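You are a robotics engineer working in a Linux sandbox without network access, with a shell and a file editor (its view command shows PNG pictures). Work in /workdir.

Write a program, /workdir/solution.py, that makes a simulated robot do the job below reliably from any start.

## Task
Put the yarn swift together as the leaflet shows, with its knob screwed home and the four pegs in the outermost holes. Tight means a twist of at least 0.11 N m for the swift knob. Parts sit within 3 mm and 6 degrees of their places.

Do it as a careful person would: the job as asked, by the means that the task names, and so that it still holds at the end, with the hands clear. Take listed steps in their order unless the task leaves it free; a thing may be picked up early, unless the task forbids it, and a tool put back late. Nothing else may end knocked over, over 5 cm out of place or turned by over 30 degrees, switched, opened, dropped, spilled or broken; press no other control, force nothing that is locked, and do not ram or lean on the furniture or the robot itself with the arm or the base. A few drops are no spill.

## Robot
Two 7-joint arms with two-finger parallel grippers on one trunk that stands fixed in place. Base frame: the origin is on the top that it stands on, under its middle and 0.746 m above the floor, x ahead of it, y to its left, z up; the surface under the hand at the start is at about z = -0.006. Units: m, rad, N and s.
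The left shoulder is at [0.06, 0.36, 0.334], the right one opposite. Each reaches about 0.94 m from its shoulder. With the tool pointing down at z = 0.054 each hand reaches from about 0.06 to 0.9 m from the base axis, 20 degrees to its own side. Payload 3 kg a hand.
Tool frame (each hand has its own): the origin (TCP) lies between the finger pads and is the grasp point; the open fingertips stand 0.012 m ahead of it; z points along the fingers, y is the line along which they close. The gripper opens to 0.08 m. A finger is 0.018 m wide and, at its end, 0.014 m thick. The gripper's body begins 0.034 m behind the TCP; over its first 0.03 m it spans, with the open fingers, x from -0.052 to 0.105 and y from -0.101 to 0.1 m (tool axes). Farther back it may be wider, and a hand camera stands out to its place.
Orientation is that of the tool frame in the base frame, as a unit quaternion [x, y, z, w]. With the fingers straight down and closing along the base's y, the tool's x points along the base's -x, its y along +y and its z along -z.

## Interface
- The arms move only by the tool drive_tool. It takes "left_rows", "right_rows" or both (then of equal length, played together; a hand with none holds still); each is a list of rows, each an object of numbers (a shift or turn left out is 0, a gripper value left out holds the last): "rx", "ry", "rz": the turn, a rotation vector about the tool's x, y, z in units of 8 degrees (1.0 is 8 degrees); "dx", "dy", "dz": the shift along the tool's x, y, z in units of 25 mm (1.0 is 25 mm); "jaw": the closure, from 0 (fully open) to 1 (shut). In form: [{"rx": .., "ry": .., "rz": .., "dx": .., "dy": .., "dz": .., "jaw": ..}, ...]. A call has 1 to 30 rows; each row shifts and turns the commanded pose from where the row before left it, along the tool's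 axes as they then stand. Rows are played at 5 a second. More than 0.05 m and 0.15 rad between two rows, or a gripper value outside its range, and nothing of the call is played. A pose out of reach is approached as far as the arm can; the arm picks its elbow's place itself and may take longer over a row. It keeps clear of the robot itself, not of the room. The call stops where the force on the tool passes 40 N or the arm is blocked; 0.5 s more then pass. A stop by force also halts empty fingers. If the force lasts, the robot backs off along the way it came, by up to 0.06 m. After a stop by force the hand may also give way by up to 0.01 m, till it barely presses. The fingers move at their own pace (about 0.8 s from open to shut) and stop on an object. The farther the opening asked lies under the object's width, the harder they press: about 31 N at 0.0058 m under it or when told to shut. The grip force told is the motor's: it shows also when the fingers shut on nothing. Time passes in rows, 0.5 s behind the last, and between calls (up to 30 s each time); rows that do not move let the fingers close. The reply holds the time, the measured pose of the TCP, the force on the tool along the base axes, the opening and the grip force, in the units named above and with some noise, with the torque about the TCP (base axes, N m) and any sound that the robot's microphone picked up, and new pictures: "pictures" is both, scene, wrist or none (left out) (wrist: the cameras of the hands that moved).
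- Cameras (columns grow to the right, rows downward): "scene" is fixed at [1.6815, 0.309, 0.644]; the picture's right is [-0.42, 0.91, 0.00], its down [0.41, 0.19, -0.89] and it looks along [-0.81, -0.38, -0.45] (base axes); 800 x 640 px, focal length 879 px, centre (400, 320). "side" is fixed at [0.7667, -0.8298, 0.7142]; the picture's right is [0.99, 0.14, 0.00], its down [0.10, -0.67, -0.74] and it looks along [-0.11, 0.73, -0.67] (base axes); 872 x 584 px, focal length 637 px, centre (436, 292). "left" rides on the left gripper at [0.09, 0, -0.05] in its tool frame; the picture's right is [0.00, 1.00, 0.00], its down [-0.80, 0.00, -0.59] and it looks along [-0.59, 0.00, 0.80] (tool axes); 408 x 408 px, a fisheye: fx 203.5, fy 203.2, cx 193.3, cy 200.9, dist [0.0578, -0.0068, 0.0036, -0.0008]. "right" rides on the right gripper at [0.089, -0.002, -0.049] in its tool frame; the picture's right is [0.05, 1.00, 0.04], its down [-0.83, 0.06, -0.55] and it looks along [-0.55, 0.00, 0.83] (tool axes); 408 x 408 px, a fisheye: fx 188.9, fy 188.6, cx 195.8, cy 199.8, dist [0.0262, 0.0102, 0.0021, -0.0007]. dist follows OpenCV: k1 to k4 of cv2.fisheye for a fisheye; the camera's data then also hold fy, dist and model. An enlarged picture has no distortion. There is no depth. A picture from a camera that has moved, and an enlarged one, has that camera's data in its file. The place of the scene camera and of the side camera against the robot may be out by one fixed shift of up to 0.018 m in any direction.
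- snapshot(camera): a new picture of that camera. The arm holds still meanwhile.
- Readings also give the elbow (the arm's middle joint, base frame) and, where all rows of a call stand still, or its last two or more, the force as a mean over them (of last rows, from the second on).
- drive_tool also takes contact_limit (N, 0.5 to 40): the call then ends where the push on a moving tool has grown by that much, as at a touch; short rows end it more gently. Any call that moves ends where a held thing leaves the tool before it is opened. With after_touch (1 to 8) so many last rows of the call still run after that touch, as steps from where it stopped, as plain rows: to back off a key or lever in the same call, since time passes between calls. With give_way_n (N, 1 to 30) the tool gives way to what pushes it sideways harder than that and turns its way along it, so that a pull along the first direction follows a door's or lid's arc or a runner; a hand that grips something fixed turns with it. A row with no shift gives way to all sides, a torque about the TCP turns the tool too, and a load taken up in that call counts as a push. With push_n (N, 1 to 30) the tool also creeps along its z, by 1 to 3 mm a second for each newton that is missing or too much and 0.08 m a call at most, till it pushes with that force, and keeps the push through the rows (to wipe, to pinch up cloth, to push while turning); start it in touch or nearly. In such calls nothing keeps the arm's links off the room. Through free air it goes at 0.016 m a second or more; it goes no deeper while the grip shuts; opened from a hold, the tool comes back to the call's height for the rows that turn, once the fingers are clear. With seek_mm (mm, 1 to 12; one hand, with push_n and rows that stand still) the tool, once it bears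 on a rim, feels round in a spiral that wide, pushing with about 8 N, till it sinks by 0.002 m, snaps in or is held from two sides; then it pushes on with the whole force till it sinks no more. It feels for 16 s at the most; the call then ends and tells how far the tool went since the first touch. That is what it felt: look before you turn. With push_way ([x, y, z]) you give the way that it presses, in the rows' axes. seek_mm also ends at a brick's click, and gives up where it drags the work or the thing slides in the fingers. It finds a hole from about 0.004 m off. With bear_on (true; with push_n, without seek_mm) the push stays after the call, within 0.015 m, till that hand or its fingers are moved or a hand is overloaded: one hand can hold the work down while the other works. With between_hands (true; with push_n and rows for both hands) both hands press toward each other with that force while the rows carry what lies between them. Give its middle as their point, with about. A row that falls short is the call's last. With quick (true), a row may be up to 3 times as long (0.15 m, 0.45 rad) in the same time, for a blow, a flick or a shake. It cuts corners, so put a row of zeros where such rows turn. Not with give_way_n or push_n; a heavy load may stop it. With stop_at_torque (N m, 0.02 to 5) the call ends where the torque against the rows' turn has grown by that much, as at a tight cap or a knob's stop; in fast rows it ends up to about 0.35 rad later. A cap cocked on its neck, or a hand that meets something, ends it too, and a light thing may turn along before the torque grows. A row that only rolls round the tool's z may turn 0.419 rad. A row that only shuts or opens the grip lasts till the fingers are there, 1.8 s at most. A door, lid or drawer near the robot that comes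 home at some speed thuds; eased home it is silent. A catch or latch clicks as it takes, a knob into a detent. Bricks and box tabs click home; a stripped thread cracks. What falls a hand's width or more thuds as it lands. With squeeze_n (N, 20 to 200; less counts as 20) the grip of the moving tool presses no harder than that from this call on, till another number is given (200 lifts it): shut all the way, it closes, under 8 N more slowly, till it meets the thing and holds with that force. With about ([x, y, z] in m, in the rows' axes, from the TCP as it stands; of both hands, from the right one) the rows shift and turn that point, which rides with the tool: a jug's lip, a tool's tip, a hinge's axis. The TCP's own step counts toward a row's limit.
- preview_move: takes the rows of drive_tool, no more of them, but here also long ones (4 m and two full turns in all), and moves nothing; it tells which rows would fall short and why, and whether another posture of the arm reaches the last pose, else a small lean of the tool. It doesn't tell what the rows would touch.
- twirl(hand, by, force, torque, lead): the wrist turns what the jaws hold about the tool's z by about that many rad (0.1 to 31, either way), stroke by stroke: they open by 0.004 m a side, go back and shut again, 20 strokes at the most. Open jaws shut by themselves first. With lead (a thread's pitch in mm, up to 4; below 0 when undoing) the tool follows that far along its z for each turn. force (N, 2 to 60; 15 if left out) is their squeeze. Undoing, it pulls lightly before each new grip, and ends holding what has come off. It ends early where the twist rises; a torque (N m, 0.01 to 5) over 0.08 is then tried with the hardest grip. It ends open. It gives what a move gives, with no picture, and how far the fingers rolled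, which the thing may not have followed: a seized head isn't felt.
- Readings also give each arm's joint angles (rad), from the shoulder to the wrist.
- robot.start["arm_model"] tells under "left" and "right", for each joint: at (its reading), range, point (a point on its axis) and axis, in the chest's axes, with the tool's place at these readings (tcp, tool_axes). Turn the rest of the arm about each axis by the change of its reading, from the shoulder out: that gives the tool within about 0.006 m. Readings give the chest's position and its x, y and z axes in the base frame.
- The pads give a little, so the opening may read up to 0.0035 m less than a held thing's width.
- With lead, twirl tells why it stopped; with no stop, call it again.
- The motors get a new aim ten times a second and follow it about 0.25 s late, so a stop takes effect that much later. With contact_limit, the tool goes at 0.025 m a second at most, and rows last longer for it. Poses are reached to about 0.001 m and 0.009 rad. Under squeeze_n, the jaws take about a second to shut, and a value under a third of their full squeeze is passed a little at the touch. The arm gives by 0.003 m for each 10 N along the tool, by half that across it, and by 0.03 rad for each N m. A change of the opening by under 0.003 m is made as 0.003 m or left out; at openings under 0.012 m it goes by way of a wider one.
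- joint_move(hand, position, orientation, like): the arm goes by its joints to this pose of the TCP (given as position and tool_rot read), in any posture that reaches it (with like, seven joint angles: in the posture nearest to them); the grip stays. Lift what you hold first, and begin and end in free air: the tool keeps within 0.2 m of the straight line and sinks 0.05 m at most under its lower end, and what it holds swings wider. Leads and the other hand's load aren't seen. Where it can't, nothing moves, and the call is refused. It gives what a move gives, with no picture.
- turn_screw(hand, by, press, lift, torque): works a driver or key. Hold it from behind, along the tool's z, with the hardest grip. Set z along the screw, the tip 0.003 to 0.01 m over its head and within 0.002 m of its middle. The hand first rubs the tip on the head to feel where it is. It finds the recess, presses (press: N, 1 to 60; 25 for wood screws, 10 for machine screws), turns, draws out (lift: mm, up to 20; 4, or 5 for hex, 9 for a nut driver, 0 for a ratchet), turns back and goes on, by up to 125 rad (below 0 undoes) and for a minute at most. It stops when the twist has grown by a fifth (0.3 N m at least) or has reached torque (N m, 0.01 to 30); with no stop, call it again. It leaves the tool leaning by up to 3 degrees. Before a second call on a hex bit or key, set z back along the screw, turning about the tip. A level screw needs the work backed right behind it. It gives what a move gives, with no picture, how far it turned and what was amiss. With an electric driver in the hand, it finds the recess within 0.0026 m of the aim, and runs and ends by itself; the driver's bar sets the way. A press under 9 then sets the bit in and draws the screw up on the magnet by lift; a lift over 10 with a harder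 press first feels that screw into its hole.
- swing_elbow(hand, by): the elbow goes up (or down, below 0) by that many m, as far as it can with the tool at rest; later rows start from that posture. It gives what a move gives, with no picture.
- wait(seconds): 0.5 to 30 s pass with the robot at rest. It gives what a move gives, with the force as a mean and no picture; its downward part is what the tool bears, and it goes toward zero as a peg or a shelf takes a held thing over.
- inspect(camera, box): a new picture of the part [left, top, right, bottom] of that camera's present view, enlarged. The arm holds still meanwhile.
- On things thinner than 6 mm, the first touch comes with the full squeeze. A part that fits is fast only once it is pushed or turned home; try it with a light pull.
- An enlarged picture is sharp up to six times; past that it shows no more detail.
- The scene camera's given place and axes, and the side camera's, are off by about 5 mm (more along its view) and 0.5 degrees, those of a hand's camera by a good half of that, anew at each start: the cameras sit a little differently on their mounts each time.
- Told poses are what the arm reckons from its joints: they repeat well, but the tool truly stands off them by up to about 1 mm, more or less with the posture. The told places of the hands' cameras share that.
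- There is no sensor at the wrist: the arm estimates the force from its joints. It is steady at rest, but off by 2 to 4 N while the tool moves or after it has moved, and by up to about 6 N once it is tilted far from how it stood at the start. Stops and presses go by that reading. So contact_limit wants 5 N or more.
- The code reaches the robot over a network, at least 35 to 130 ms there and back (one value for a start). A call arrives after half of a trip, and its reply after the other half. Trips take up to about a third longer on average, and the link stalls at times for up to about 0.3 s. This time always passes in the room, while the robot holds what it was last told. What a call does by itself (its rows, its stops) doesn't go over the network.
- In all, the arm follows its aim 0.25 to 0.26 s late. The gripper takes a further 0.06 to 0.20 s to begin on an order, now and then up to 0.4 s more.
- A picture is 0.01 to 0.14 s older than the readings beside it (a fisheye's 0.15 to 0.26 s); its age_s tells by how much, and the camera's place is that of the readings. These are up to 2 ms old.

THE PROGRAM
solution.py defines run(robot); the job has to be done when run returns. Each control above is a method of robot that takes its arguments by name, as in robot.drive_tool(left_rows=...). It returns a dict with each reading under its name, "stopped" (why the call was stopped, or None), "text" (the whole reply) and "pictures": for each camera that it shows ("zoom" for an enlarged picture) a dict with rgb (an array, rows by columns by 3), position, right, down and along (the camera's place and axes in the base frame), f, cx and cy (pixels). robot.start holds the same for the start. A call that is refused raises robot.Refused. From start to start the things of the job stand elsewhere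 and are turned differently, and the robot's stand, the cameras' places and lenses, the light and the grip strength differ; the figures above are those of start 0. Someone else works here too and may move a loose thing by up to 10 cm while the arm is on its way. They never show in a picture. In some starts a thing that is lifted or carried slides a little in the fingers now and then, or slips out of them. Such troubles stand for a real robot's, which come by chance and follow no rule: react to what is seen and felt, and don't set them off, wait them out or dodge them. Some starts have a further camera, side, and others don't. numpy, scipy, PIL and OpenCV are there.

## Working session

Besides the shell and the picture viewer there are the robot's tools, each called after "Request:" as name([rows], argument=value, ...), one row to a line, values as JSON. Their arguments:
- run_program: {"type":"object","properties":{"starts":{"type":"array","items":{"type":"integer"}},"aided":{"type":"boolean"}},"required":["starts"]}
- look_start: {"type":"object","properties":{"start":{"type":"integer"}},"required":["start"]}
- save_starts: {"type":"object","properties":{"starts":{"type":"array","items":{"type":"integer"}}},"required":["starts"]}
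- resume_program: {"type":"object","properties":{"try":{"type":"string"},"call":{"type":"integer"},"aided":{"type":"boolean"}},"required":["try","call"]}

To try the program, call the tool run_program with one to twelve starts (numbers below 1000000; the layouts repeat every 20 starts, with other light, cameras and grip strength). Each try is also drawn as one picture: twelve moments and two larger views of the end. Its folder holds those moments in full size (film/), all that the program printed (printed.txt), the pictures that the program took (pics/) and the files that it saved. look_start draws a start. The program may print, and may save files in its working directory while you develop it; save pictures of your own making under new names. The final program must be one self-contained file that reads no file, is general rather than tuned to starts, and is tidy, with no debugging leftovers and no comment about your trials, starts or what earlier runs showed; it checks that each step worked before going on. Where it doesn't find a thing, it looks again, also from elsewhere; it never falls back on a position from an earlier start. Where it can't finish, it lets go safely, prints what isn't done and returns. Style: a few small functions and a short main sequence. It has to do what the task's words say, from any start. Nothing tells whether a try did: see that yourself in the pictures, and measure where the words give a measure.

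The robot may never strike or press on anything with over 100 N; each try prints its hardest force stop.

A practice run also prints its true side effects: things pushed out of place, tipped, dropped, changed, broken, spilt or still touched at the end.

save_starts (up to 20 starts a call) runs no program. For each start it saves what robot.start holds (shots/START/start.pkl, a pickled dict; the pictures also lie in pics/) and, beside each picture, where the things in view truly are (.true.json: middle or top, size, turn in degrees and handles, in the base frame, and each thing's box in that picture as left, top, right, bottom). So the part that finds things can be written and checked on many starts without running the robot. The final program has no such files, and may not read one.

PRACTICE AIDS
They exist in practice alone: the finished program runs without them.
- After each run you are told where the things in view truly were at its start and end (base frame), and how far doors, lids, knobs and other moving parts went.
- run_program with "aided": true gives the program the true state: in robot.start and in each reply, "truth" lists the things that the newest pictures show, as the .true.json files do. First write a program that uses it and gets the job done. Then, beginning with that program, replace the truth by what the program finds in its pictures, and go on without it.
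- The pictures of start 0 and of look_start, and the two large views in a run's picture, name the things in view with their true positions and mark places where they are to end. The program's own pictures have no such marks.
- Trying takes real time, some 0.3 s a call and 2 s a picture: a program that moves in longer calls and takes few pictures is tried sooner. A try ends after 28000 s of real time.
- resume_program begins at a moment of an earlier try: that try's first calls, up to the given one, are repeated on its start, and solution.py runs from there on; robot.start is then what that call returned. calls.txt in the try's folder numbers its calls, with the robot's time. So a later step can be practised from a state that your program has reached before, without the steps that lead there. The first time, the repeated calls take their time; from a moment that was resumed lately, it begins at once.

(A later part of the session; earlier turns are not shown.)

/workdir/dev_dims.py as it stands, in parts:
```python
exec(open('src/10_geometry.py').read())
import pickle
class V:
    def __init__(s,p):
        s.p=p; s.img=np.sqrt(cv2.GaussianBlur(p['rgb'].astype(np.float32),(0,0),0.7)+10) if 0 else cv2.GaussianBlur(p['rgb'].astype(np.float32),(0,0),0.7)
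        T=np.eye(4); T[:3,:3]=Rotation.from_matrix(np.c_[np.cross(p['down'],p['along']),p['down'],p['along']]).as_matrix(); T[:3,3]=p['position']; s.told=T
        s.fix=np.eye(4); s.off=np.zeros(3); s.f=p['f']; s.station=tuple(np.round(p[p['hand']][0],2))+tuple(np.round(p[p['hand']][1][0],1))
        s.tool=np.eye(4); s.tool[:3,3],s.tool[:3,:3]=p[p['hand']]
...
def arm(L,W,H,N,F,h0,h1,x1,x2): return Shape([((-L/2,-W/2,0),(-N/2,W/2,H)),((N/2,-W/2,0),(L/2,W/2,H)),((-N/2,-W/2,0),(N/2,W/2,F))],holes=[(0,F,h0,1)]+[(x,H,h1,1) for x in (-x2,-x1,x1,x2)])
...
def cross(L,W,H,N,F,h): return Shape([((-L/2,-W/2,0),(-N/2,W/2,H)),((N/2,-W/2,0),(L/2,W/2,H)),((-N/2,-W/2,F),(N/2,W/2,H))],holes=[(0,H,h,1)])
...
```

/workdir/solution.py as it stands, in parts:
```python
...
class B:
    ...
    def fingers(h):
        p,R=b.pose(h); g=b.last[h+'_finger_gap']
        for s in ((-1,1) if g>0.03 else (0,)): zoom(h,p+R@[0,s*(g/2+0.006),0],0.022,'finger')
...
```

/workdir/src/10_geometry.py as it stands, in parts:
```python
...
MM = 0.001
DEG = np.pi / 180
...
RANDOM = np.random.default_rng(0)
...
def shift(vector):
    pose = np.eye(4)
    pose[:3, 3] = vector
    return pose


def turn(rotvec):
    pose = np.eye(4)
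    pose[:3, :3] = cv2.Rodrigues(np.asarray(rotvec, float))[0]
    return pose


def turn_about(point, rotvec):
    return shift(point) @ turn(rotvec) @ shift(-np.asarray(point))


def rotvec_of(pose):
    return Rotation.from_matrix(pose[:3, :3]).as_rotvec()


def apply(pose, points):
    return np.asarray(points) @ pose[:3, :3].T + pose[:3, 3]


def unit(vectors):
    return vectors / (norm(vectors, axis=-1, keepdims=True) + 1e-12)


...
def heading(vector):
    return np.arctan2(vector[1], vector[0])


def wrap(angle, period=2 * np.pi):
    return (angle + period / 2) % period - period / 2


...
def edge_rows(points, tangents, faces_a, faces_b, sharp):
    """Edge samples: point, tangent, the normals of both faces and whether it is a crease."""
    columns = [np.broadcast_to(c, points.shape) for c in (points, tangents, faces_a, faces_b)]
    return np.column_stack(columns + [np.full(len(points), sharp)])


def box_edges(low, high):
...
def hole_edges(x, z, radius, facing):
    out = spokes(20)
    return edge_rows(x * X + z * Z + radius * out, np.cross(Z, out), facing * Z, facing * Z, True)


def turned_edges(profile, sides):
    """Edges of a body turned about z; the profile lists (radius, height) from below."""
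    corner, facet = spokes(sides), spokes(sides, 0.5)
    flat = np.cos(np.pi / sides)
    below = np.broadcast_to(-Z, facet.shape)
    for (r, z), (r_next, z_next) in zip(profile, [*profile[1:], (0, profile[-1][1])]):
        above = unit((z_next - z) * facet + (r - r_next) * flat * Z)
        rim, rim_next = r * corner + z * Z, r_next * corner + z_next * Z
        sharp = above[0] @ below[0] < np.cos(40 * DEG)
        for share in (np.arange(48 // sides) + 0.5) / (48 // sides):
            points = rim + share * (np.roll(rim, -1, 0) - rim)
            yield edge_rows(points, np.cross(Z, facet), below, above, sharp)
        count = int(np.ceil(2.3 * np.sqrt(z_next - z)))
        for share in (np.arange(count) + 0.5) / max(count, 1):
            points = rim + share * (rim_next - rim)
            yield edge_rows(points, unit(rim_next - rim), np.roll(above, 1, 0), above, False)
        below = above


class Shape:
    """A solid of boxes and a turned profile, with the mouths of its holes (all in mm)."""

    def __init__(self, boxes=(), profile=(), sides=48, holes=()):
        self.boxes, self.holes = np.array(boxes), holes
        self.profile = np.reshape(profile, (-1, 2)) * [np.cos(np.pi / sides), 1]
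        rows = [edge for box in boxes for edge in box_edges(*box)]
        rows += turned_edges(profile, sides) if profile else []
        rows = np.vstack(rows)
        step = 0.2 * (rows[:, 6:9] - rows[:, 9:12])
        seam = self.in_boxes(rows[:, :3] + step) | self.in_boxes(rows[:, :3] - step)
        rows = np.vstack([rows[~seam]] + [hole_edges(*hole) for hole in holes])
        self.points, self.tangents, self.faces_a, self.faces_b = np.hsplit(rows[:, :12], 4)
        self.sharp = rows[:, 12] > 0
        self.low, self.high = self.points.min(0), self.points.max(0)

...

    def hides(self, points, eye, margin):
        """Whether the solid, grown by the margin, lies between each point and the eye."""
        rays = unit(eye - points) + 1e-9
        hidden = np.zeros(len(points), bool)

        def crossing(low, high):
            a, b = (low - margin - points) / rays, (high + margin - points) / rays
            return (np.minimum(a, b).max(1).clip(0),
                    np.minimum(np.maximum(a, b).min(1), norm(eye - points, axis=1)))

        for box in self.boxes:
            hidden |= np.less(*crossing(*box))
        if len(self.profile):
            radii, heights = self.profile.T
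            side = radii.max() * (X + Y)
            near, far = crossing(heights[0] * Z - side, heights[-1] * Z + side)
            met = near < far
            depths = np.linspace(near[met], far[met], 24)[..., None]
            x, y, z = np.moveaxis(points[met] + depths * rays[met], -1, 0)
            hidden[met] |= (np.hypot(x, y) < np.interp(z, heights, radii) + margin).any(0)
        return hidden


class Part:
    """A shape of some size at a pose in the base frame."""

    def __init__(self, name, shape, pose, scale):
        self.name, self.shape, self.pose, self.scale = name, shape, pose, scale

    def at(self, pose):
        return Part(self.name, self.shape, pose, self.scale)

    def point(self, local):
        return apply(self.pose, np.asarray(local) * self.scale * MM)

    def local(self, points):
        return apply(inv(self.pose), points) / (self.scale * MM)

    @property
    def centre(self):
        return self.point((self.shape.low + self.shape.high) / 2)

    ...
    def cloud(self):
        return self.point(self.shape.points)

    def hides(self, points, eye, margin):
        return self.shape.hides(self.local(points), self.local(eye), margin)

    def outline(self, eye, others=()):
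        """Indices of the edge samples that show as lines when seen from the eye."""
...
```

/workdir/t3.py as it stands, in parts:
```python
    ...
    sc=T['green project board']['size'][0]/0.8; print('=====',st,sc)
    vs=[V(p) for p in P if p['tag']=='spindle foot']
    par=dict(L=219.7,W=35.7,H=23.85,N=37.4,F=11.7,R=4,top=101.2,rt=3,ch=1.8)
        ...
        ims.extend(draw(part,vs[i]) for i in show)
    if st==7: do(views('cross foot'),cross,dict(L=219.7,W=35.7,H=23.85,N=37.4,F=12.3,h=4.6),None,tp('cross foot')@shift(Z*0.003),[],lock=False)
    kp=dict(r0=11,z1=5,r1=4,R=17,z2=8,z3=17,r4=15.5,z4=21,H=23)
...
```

View /workdir/v/a.png

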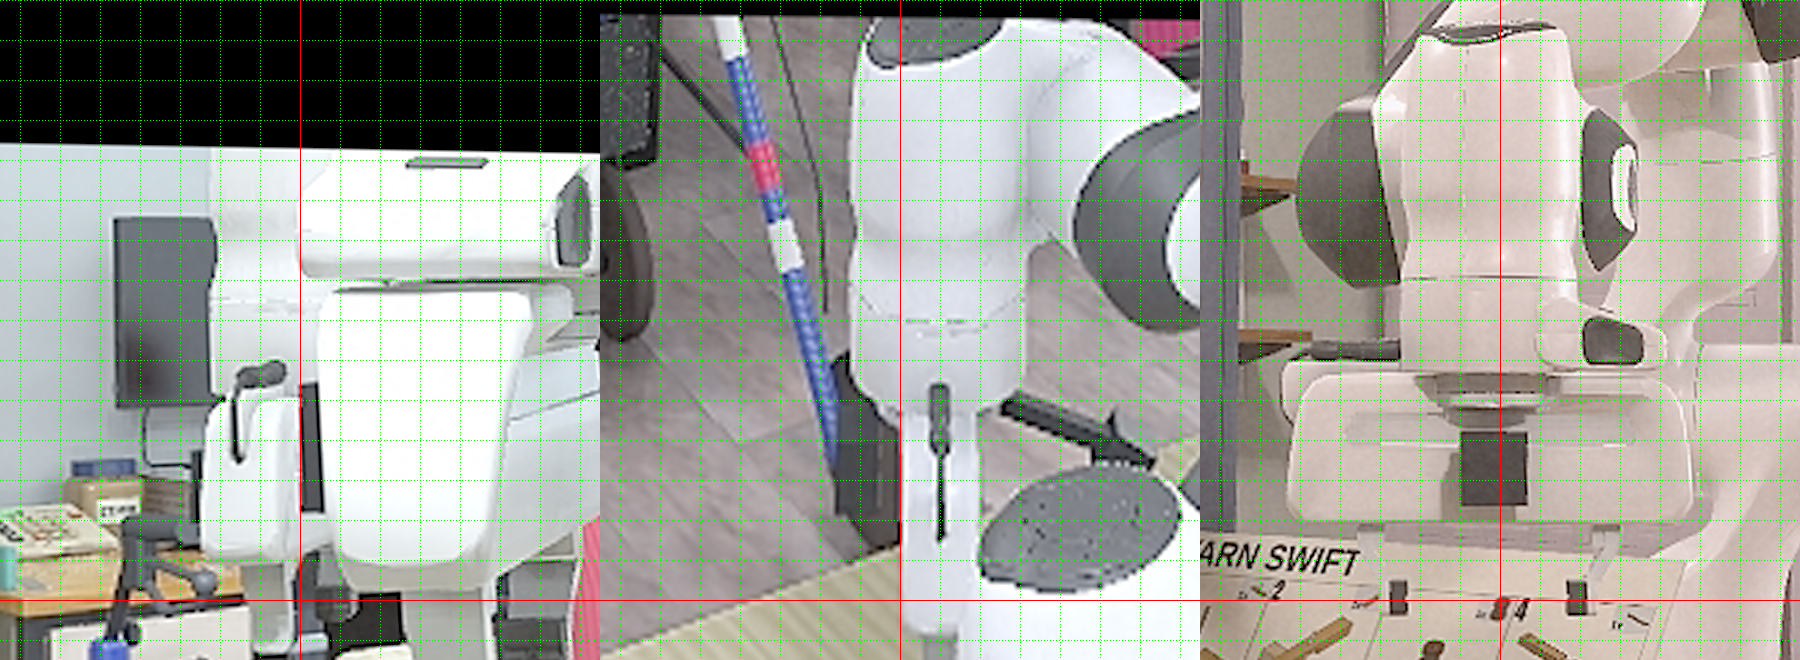

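```bash
cd /workdir; python3 - <<'E'
s=open('src/10_geometry.py').read()
s=s.replace("""        sharp = above[0] @ below[0] < np.cos(40 * DEG)
""","""        sharp = above[0] @ below[0] < np.cos(crease)
""").replace("def turned_edges(profile, sides):","def turned_edges(profile, sides, crease):")
a=s.index("class Shape:"); b=s.index("    def hides(self, points, eye, margin):")
s=s[:a]+'''def box_distance(points, boxes):
    """Distance from each point to the nearest of the boxes."""
    beyond = np.maximum(boxes[:, None, 0] - points, points - boxes[:, None, 1]).clip(0)
    return np.sqrt(np.einsum("bpk,bpk->bp", beyond, beyond).min(0, initial=np.inf))


class Solid:
    """Boxes (low and high corner) and a turned profile, in mm."""

    def __init__(self, boxes=(), profile=()):
        self.boxes, self.profile = np.reshape(boxes, (-1, 2, 3)), np.reshape(profile, (-1, 2))

'''+s[b:]
s=s.replace('''class Part:
''','''class Shape(Solid):
    """A solid with the edges that it shows, the mouths of its holes among them."""

    def __init__(self, boxes=(), profile=(), holes=(), sides=48, crease=40 * DEG):
        super().__init__(boxes, [(r * np.cos(np.pi / sides), z) for r, z in profile])
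        rows = [edge for box in boxes for edge in box_edges(*box)]
        rows += turned_edges(profile, sides, crease) if profile else []
        rows = np.vstack(rows)
        for side in (0.2, -0.2):
            beside = rows[:, :3] + side * (rows[:, 6:9] - rows[:, 9:12])
            rows = rows[box_distance(beside, self.boxes) > 0]
        rows = np.vstack([rows] + [hole_edges(*hole) for hole in holes])
        self.points, self.tangents, self.faces_a, self.faces_b = np.hsplit(rows[:, :12], 4)
        self.sharp = rows[:, 12] > 0
        self.bounds = np.array([self.points.min(0), self.points.max(0)])
        self.cloud = self.points[np.unique(self.points // 5, axis=0, return_index=True)[1]]


class Part:
''')
s=s.replace('''    """A shape of some size at a pose in the base frame."""

    def __init__(self, name, shape, pose, scale):
        self.name, self.shape, self.pose, self.scale = name, shape, pose, scale

    def at(self, pose):
        return Part(self.name, self.shape, pose, self.scale)
''','''    """A thing of some kind and size at a pose in the base frame."""

    def __init__(self, kind, pose, scale=1.0):
        self.kind, self.shape, self.pose, self.scale = kind, kind.shape, pose, scale

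    def at(self, pose):
        return Part(self.kind, pose, self.scale)
''').replace("(self.shape.low + self.shape.high) / 2","self.shape.bounds.mean(0)").replace("return self.point(self.shape.points)\n","return self.point(self.shape.cloud)\n")
s=s.replace("return apply(inv(self.pose), points) / (self.scale * MM)","return (points - self.pose[:3, 3]) @ self.pose[:3, :3] / (self.scale * MM)")
import shutil; shutil.copy('src/10_geometry.py','geom_old.py')
open('src/10_geometry.py','w').write(s)
E
sed -i "s#src/10_geometry.py#geom_old.py#" dev_dims.py
cat > src/20_parts.py <<'E'


# ---------------------------------------------------------------- the kit (mm at full size)

# period: the turn about z that leaves it alike (0: round); marks: (x, z, radius) of the
# spots that are enlarged to measure it; width and grips: the width between the fingers and
# the (x, z, cost) of grasp points; seat: its height in the swift; entry: how far above its
# seat it meets the spindle or hole.
Kind = namedtuple("Kind", "name shape period marks width grips seat entry",
                  defaults=(2 * np.pi, (), 0, (), 0, 0))
BEVEL = 0.08
SPINDLE_TOP = 101.4
OUTER_HOLE = 150


def lapped_bar(length, width, height, notch_up):
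    """The three boxes of a bar with a half lap in its middle."""
    end, side, top, lap = length / 2 - BEVEL, width / 2 - BEVEL, height - BEVEL, width / 2 + 0.65
    low, high = (0, height / 2 - 0.25) if notch_up else (height / 2 + 0.25, top)
    return [((-end, -side, 0), (-lap, side, top)), ((lap, -side, 0), (end, side, top)),
            ((-lap, -side, low), (lap, side, high))]


def swift_arm(name, notch_up):
    holes = [(x, z, 4.8, facing) for x in (-OUTER_HOLE, -110, 110, OUTER_HOLE)
             for z, facing in ((18, 1), (0, -1))]
    holes += [(0, 8.8, 4.8, 1), (0, 0, 4.8, -1)] if notch_up else [(0, 18, 4.8, 1), (0, 9.2, 4.8, -1)]
    grips = [(side * x, 15.5, (x / 80) ** 2) for x in (32, 50, 70, 90, 130) for side in (-1, 1)]
    return Kind(name, Shape(lapped_bar(330, 30, 18, notch_up), holes=holes), np.pi,
                [(0, 12, 36), (-125, 12, 48), (125, 12, 48)], 30, grips,
                64, SPINDLE_TOP - (64 if notch_up else 73))


FOOT = Kind("spindle foot",
            Shape(lapped_bar(220, 36, 24, True), [(4, 12), (4, SPINDLE_TOP - 1.8), (3, SPINDLE_TOP)]),
            np.pi, [(0, 96, 16), (0, 20, 100)])
CROSS = Kind("cross foot",
             Shape(lapped_bar(220, 36, 24, False), holes=[(0, 24, 4.75, 1), (0, 12.2, 4.75, -1)]),
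             np.pi, [(0, 18, 38), (-95, 18, 38), (95, 18, 38)], 36,
             [(side * x, 19, (x / 80) ** 2) for x in (64, 70, 85) for side in (-1, 1)],
             0, SPINDLE_TOP - 12)
SPACER = Kind("spacer",
              Shape(profile=[(20, 0), (20, 10), (15, 14), (15, 26), (20, 30), (20, 40)],
                    holes=[(0, 40, 4.5, 1), (0, 0, 4.5, -1)]),
              0, [(0, 22, 32)], 40, [(0, 43, 0), (0, 35, 1)], 24, SPINDLE_TOP - 24)
LOWER_ARM = swift_arm("lower arm", True)
UPPER_ARM = swift_arm("upper arm", False)
RING = Kind("ring", Shape(profile=[(16, 0), (16, 8)], holes=[(0, 8, 4.5, 1), (0, 0, 4.5, -1)]),
            0, [(0, 4, 24)], 32, [(0, 14.5, 0), (0, 16, 1.5)], 82, SPINDLE_TOP - 82)
KNOB = Kind("knob",
            Shape(profile=[(12, 0), (12, 4), (17, 7), (17, 16), (16, 20), (3, 22.5)],
                  holes=[(0, 0, 4.2, -1)], sides=12, crease=12 * DEG),
            30 * DEG, [(0, 12, 27)], 33, [(0, 18, 0)], 90, SPINDLE_TOP - 90)
PEG = Kind("peg",
           Shape(profile=[(3, 0), (4.4, 2.4), (4.4, 16), (8, 16), (8, 20), (7, 24), (7, 82),
                          (9, 87), (9, 93), (5, 98)]),
           0, [(0, 52, 56), (0, 14, 22)], 14, [(0, 71, 0), (0, 60, 0.5), (0, 76, 0.7)], 66, 16)
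BOARD = Kind("board", Shape([((-400, -160, -8), (400, 160, 0)), ((178, 100, 0), (357, 130, 18))]))
LEAFLET = Kind("leaflet", Shape([((-210, 0, 0), (210, 4, 300))]))
LEAFLET.shape.cloud = np.mgrid[-210:211:15, 0:1, 0:301:15].reshape(3, -1).T
LEAFLET_LEAN = 30 * DEG


# ---------------------------------------------------------------- the hand (mm, tool frame)

CAMERA_BOXES = [((68, -25, -95), (120, 25, -36)), ((30, -12, -115), (90, 12, -62))]


def hand_boxes(gap):
    """The hand without its camera, with the fingers that far apart."""
    y = gap / MM / 2
    finger = np.array([((-9, y, -7), (9, y + 14, 12)), ((-11, y + 4, -22), (11, y + 21, -7)),
                       ((-11, y + 10, -36), (11, y + 27, -22))])
    body = [((-25, -101, -60), (25, 101, -35)), ((-32, -104, -115), (32, 104, -60)),
            ((-52, -18, -88), (-25, 18, -42)), ((-70, -50, -150), (50, 85, -115)),
            ((-50, -50, -290), (50, 50, -150))]
    return np.concatenate([finger, np.sort(finger * [1, -1, 1], axis=1), body])


def pad_edges():
    """The edges of the black pads of the open fingers, as their camera sees them."""
    near_top, near_end, far_top = np.array([(9, 49.4, -5.2), (9, 49.4, 10.05), (-8.6, 48, -5.2)])
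    lines = [(near_top, near_end)] + [(c, c - 7 * Y) for c in (near_top, near_end, far_top)]
    for (start, end), mirror in itertools.product(lines, ([1, 1, 1], [1, -1, 1])):
        points = np.linspace(start, end, 14)[2:-2] * mirror
        yield edge_rows(points, unit(points[1] - points[0]), X, X, True)


PADS = Kind("finger pads", Shape(lines=pad_edges()))
E
python3 - <<'E'
s=open('/workdir/src/10_geometry.py').read()
s=s.replace("holes=(), sides=48, crease=40 * DEG):","holes=(), lines=(), sides=48, crease=40 * DEG):").replace("for edge in box_edges(*box)]\n","for edge in box_edges(*box)] + list(lines)\n")
open('/workdir/src/10_geometry.py','w').write(s)
E
cat > src/30_vision.py <<'E'


# ---------------------------------------------------------------- pictures and edge fitting

def camera_pose(picture):
    pose = shift(picture["position"])
    axes = np.column_stack([picture["right"], picture["down"], picture["along"]])
    pose[:3, :3] = Rotation.from_matrix(axes).as_matrix()
    return pose


def project(picture, camera, points):
    """Pixels of points in a picture taken from that pose, and which of them lie in it."""
    x, y, z = np.moveaxis((points - camera[:3, 3]) @ camera[:3, :3], -1, 0)
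    if picture.get("model") == "fisheye":
        radius = np.hypot(x, y) + 1e-9
        angle = np.arctan2(radius, z)
        gain = angle * np.polyval([*picture["dist"][::-1], 1], angle ** 2) / radius
        ahead = angle < 0.98
    else:
        gain, ahead = 1 / np.maximum(z, 1e-3), z > 0.01
    u = picture["f"] * gain * x + picture["cx"]
    v = picture.get("fy", picture["f"]) * gain * y + picture["cy"]
    rows, columns = picture["rgb"].shape[:2]
    inside = ahead & (u > 3) & (u < columns - 4) & (v > 3) & (v < rows - 4)
    return np.stack([u, v], -1), inside


class View:
    """A picture, the tool pose and camera mount that it was taken with, and what hid the view."""

    def __init__(self, picture, tool, mount, blockers=()):
        self.picture, self.tool, self.mount, self.blockers = picture, tool, mount, list(blockers)
        self.camera = tool @ mount
        self.image = cv2.GaussianBlur(picture["rgb"].astype(np.float32), (0, 0), 0.7)

    def colours(self, grid, camera=None):
        """The colours at a two-dimensional array of points, and which are in the picture."""
        pixels, inside = project(self.picture, self.camera if camera is None else camera, grid)
        return cv2.remap(self.image, pixels.astype(np.float32), None, cv2.INTER_LINEAR,
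                         borderMode=cv2.BORDER_REPLICATE), inside


Edges = namedtuple("Edges", "points across pixel offsets strengths")
Fit = namedtuple("Fit", "part support correction")


def find_edges(part, view, camera, others, span):
    """Search the picture across each visible edge sample; offsets are in m at the part."""
    eye = camera[:3, 3]
    seen = part.outline(eye, [*others, *view.blockers])
    seen = seen[project(view.picture, camera, part.point(part.shape.points[seen]))[1]]
    if len(seen) < 6:
        return None
    points = part.point(part.shape.points[seen])
    rays = unit(points - eye)
    across = unit(np.cross(rays, part.shape.tangents[seen] @ part.pose[:3, :3].T))
    ends = project(view.picture, camera, np.stack([points, points + MM * across]))[0]
    pixel = MM / norm(ends[1] - ends[0], axis=1, keepdims=True)
    step = np.maximum(span / 20, 0.6 * pixel)
    offsets = step * np.arange(-22, 23)
    line = points[:, None] + offsets[..., None] * across[:, None]
    aside = (np.cross(across, rays) * np.maximum(2 * pixel, step))[:, None]
    left, middle, right = (view.colours(line + side * aside, camera)[0] for side in (-1, 0, 1))
    colour = (left + middle + right) / 3
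    change = norm(colour[:, 2:] - colour[:, :-2], axis=2)
    before, here, after = change[:, :-2], change[:, 1:-1], change[:, 2:]
    peak = (here > before) & (here >= after)
    between = peak * 0.5 * (before - after) / np.minimum(before + after - 2 * here, -1e-6)
    slant = norm(left - right, axis=2)[:, 2:-2]
    contrast = (here - 0.5 * slant).clip(0) / (norm(colour[:, 2:-2], axis=2) + 40)
    strengths = peak * contrast ** 2 / (contrast ** 2 + 0.03 ** 2)
    best = np.argsort(-strengths, axis=1)[:, :5]
    return Edges(points, across, pixel, np.take_along_axis(offsets[:, 2:-2] + between * step, best, 1),
                 np.take_along_axis(strengths, best, 1))


def best_of_scatter(score, spread, rounds=5, count=200):
    """Maximise a score of many trials at once by sampling ever closer round the best."""
    best = np.zeros(len(spread))
    for _ in range(rounds):
        trials = np.vstack([best, best + spread * RANDOM.normal(size=(count, len(spread)))])
        elite = trials[np.argsort(-score(trials))[:count // 12]]
        best, spread = elite[0], 0.8 * elite.std(0)
    return best


def rough_step(slopes, edges, spread, width):
    """The change of pose that lays most edge samples on edges, by a wide search."""
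    def score(trials):
        moves = (slopes @ trials.T).astype(np.float32)
        miss = (edges.offsets.T[..., None].astype(np.float32) - moves) / np.float32(width)
        return (edges.strengths.T[..., None].astype(np.float32) / (1 + miss * miss)).max(0).sum(0)

    return best_of_scatter(score, spread)


def fine_step(slopes, edges, state, slack, step, span):
    """Weighted least squares onto the nearest edges, held back by the slack."""
    for share in (0.3, 0.25, 0.2, 0.15, 0.15):
        width = np.maximum(share * span, edges.pixel)
        miss = (edges.offsets - (slopes @ step)[:, None]) / width
        pulls = edges.strengths * np.exp(-0.5 * miss ** 2)
        total = pulls.sum(1) + 1e-9
        weights = 0.2 * total / (total + 0.3) / width[:, 0] ** 2
        step = np.linalg.solve((slopes.T * weights) @ slopes + np.diag(slack ** -2),
                               slopes.T @ (weights * (pulls * edges.offsets).sum(1) / total)
                               - state / slack ** 2)
    return step


def fit(part, views, others=(), shifts=4 * MM, turns=6 * DEG, stretch=0.0, mount=(0, 0)):
    """Fit a part's edges to pictures; its support is the share of them that were found.

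    The part may shift, turn and stretch, and the camera's mount shift and turn, by about the
    amounts given. Each posture of the arm is allowed a small error of its own.
    """
    postures = np.unique([next(i for i, other in enumerate(views)
                               if abs(other.tool - view.tool).max() < 0.004) for view in views],
                         return_inverse=True)[1]
    slack = 1e-9 + np.r_[shifts * np.ones(3), turns * np.ones(3), stretch, np.repeat(mount, 3),
                         np.full(3 * postures.max() + 3, 0.3 * MM * (postures.max() > 0))]
    state, span = np.zeros(len(slack)), 2.5 * max(np.max(shifts), mount[0])
    while True:
        pose = shift(state[:3]) @ turn_about(part.centre, state[3:6]) @ part.pose
        moved = Part(part.kind, pose, part.scale * (1 + state[6]))
        correction = shift(state[7:10]) @ turn(state[10:13])
        slopes, found = [], []
        for view, posture in zip(views, postures):
            camera = shift(state[13:].reshape(-1, 3)[posture]) @ view.tool @ correction @ view.mount
            edges = find_edges(moved, view, camera, others, span)
            if edges:
                found.append(edges)
                slopes.append(edge_slopes(moved, view, edges, np.eye(postures.max() + 1)[posture]))
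        if not found:
            return Fit(part, 0.0, np.eye(4))
        slopes, edges = np.vstack(slopes), Edges(*map(np.vstack, zip(*found)))
        if span < max(0.5 * MM, 2 * np.median(edges.pixel)):
            met = (abs(edges.offsets) < 0.9 * edges.pixel + 0.15 * MM) & (edges.strengths > 0.2)
            return Fit(moved, met.any(1).sum() / (len(met) + 5), correction)
        step = np.zeros(len(slack))
        if span > 3 * MM:
            spread = np.minimum(slack, 0.25 * span / (slopes.std(0) + 1e-9))
            some = slice(None, None, len(slopes) // 250 + 1)
            step = rough_step(slopes[some], Edges(*(e[some] for e in edges)), spread, span / 6)
        state = state + fine_step(slopes, edges, state, slack, step, span)
        span *= 0.6


def edge_slopes(part, view, edges, posture):
    """How far each edge sample moves across itself for a change of each unknown of a fit."""
    points, across, axes = edges.points, edges.across, view.tool[:3, :3]
    return np.column_stack([across, np.cross(points - part.centre, across),
                            ((points - part.pose[:3, 3]) * across).sum(1), -across @ axes,
                            -np.cross(points - view.tool[:3, 3], across) @ axes,
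                            -np.kron(posture, across)])
E
cat > src/40_hand.py <<'E'


# ---------------------------------------------------------------- the arms

class Trouble(Exception):
    """A step did not go as planned."""


POINT_DOWN = turn(np.pi * Y)
OPEN = 0.08


class Kinematics:
    """One arm's joints, from the model that the robot tells."""

    def __init__(self, model, chest):
        self.zero, self.limits = np.array(model["at"]), np.array(model["range"])
        self.points, self.axes = np.add(model["point"], chest), unit(np.array(model["axis"]))
        self.tool = shift(np.add(model["tcp"], chest))
        self.tool[:3, :3] = Rotation.from_matrix(np.transpose(model["tool_axes"])).as_matrix()

    def forward(self, joints):
        """The tool's pose and every joint's point and axis."""
        pose, points, axes = np.eye(4), [], []
        for point, axis, angle in zip(self.points, self.axes, joints - self.zero):
            points.append(apply(pose, point))
            axes.append(pose[:3, :3] @ axis)
            pose = pose @ turn_about(point, axis * angle)
        return pose @ self.tool, np.array(points), np.array(axes)

    def solve(self, goal):
        """Joint angles with the elbow up and well inside all limits, or None."""
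        to_wrist = goal[:3, 3] - 0.207 * goal[:3, 2] - self.points[0]
        if norm(to_wrist) > 0.805:
            return None
        joints = np.array([heading(to_wrist) * self.axes[0, 2], 0.4, 0, 1.8, 0, 0.95, 0])
        twist = rotvec_of(inv(self.forward(joints)[0]) @ goal)[2]
        joints[6] = twist * (self.axes[6] @ self.tool[:3, 2])
        for _ in range(14):
            pose, points, axes = self.forward(joints)
            miss = np.r_[goal[:3, 3] - pose[:3, 3], rotvec_of(goal @ inv(pose))]
            if norm(miss) < 1e-4:
                middle = self.limits[6].mean()
                joints[6] = middle + wrap(joints[6] - middle)
                return joints if self.room(joints) > 0 else None
            slopes = np.c_[np.cross(axes, pose[:3, 3] - points), axes].T
            slopes[:, 2] = 0
            step = slopes.T @ np.linalg.solve(slopes @ slopes.T + 1e-5 * np.eye(6), miss)
            joints = joints + step * min(1, 0.5 / abs(step).max())
        return None

    def room(self, joints):
        """How far the arm is from a joint limit, a straight elbow or a straight wrist."""
        to_limit = np.minimum(joints - self.limits[:, 0], self.limits[:, 1] - joints).min()
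        return min(to_limit - 0.04, joints[3] - 0.62, joints[5] - 0.1)


class Hand:
    """One arm with its gripper and camera."""

    def __init__(self, robot, side):
        self.robot, self.side, self.reply = robot, side, robot.start
        self.arm = Kinematics(robot.start["arm_model"][side], robot.start["chest position"])
        self.shoulder = self.arm.points[0]
        self.lens = robot.start["pictures"][side]
        self.mount = inv(self.tool) @ camera_pose(self.lens)
        self.told_mount = self.mount
        self.aim = self.tool
        self.load = None

    def reading(self, name):
        return np.array(self.reply[f"{self.side}_{name}"])

    @property
    def tool(self):
        pose = shift(self.reading("position"))
        pose[:3, :3] = Rotation.from_quat(self.reading("tool_rot")).as_matrix()
        return pose

    @property
    def gap(self):
        return float(self.reading("finger_gap"))

    def play(self, rows, **options):
        self.reply = self.robot.drive_tool(**{self.side + "_rows": rows}, **options)
        if self.reply["stopped"]:
            self.aim = self.tool
        return not self.reply["stopped"]

    def drive(self, goal, speed=0.12, **options):
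        """Go straight to a pose; False if the move was stopped on the way."""
        way = goal[:3, 3] - self.aim[:3, 3]
        twist = rotvec_of(inv(self.aim) @ goal)
        count = int(max(norm(way) * 5 / speed, norm(twist) / 0.1)) + 1
        rows = []
        for index in range(count):
            axes = (self.aim @ turn(twist * index / count))[:3, :3]
            values = np.r_[way @ axes / 0.025, twist / (8 * DEG)] / count
            rows.append(dict(zip(("dx", "dy", "dz", "rx", "ry", "rz"), values.tolist())))
        if not all(self.play(rows[i:i + 30], **options) for i in range(0, count, 30)):
            return False
        arrived = norm(self.tool[:3, 3] - goal[:3, 3]) < 5 * MM
        self.aim = goal if arrived else self.tool
        return arrived

    def jump(self, goal):
        """Go to a pose by the joints."""
        joints = self.arm.solve(goal)
        if joints is None:
            raise Trouble(f"the {self.side} hand does not reach there")
        try:
            self.reply = self.robot.joint_move(
                hand=self.side, position=goal[:3, 3].tolist(), like=joints.tolist(),
                orientation=Rotation.from_matrix(goal[:3, :3]).as_quat().tolist())
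        except self.robot.Refused as refusal:
            raise Trouble(f"a move was refused: {refusal}") from None
        self.aim = self.tool if self.reply["stopped"] else goal
        if self.reply["stopped"]:
            raise Trouble(f"a move was stopped: {self.reply['stopped']}")

    def set_gap(self, gap):
        self.play([{"jaw": float(np.clip(1 - gap / OPEN, 0, 1))}])

    def rest(self):
        """Stand still for long enough that the next picture shows the arm at rest."""
        self.reply = self.robot.wait(seconds=0.5)

    def body(self, tool):
        return Part(Kind("hand", Solid(hand_boxes(self.gap))), tool)

    def sees(self, point):
        return bool(project(self.lens, self.tool @ self.mount, point)[1])

    def look(self, point=None, radius=None):
        """A picture enlarged round a point, or the whole picture."""
        if point is None:
            picture = self.robot.snapshot(camera=self.side)["pictures"][self.side]
        else:
            camera = self.tool @ self.mount
            size = self.lens["rgb"].shape[0]
            middle = project(self.lens, camera, point)[0].clip(10, size - 10)
            half = max(size / 12, self.lens["f"] * np.arctan2(radius, norm(point - camera[:3, 3])))
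            box = np.r_[middle - half, middle + half].clip(0, size)
            picture = self.robot.inspect(camera=self.side, box=box.tolist())["pictures"]["zoom"]
        tool = camera_pose(picture) @ inv(self.told_mount)
        return View(picture, tool, self.mount, [self.body(tool)])

    def look_at(self, part, margin=0.0):
        """Enlarged pictures of the first two of a part's marks that are in view."""
        marks = [(part.point([x, 0, z]), radius * MM + margin) for x, z, radius in part.kind.marks]
        in_view = [mark for mark in marks if self.sees(mark[0])] or marks
        return [self.look(*mark) for mark in in_view[:2]]

    def calibrate_on_pads(self):
        """Correct the camera's told place by where it sees the open fingers."""
        views = [self.look(apply(self.tool, side * 0.046 * Y), 0.024) for side in (-1, 1)]
        best = max((fit(Part(PADS, views[0].tool), [View(v.picture, v.tool, v.mount) for v in views],
                        shifts=0, turns=0, mount=(2.5 * MM, 0.15 * DEG)) for _ in range(6)),
                   key=lambda found: found.support)
        if best.support > 0.6:
            self.mount = best.correction @ self.mount
        return best.support > 0.6
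E
```

```text
(no output)
```

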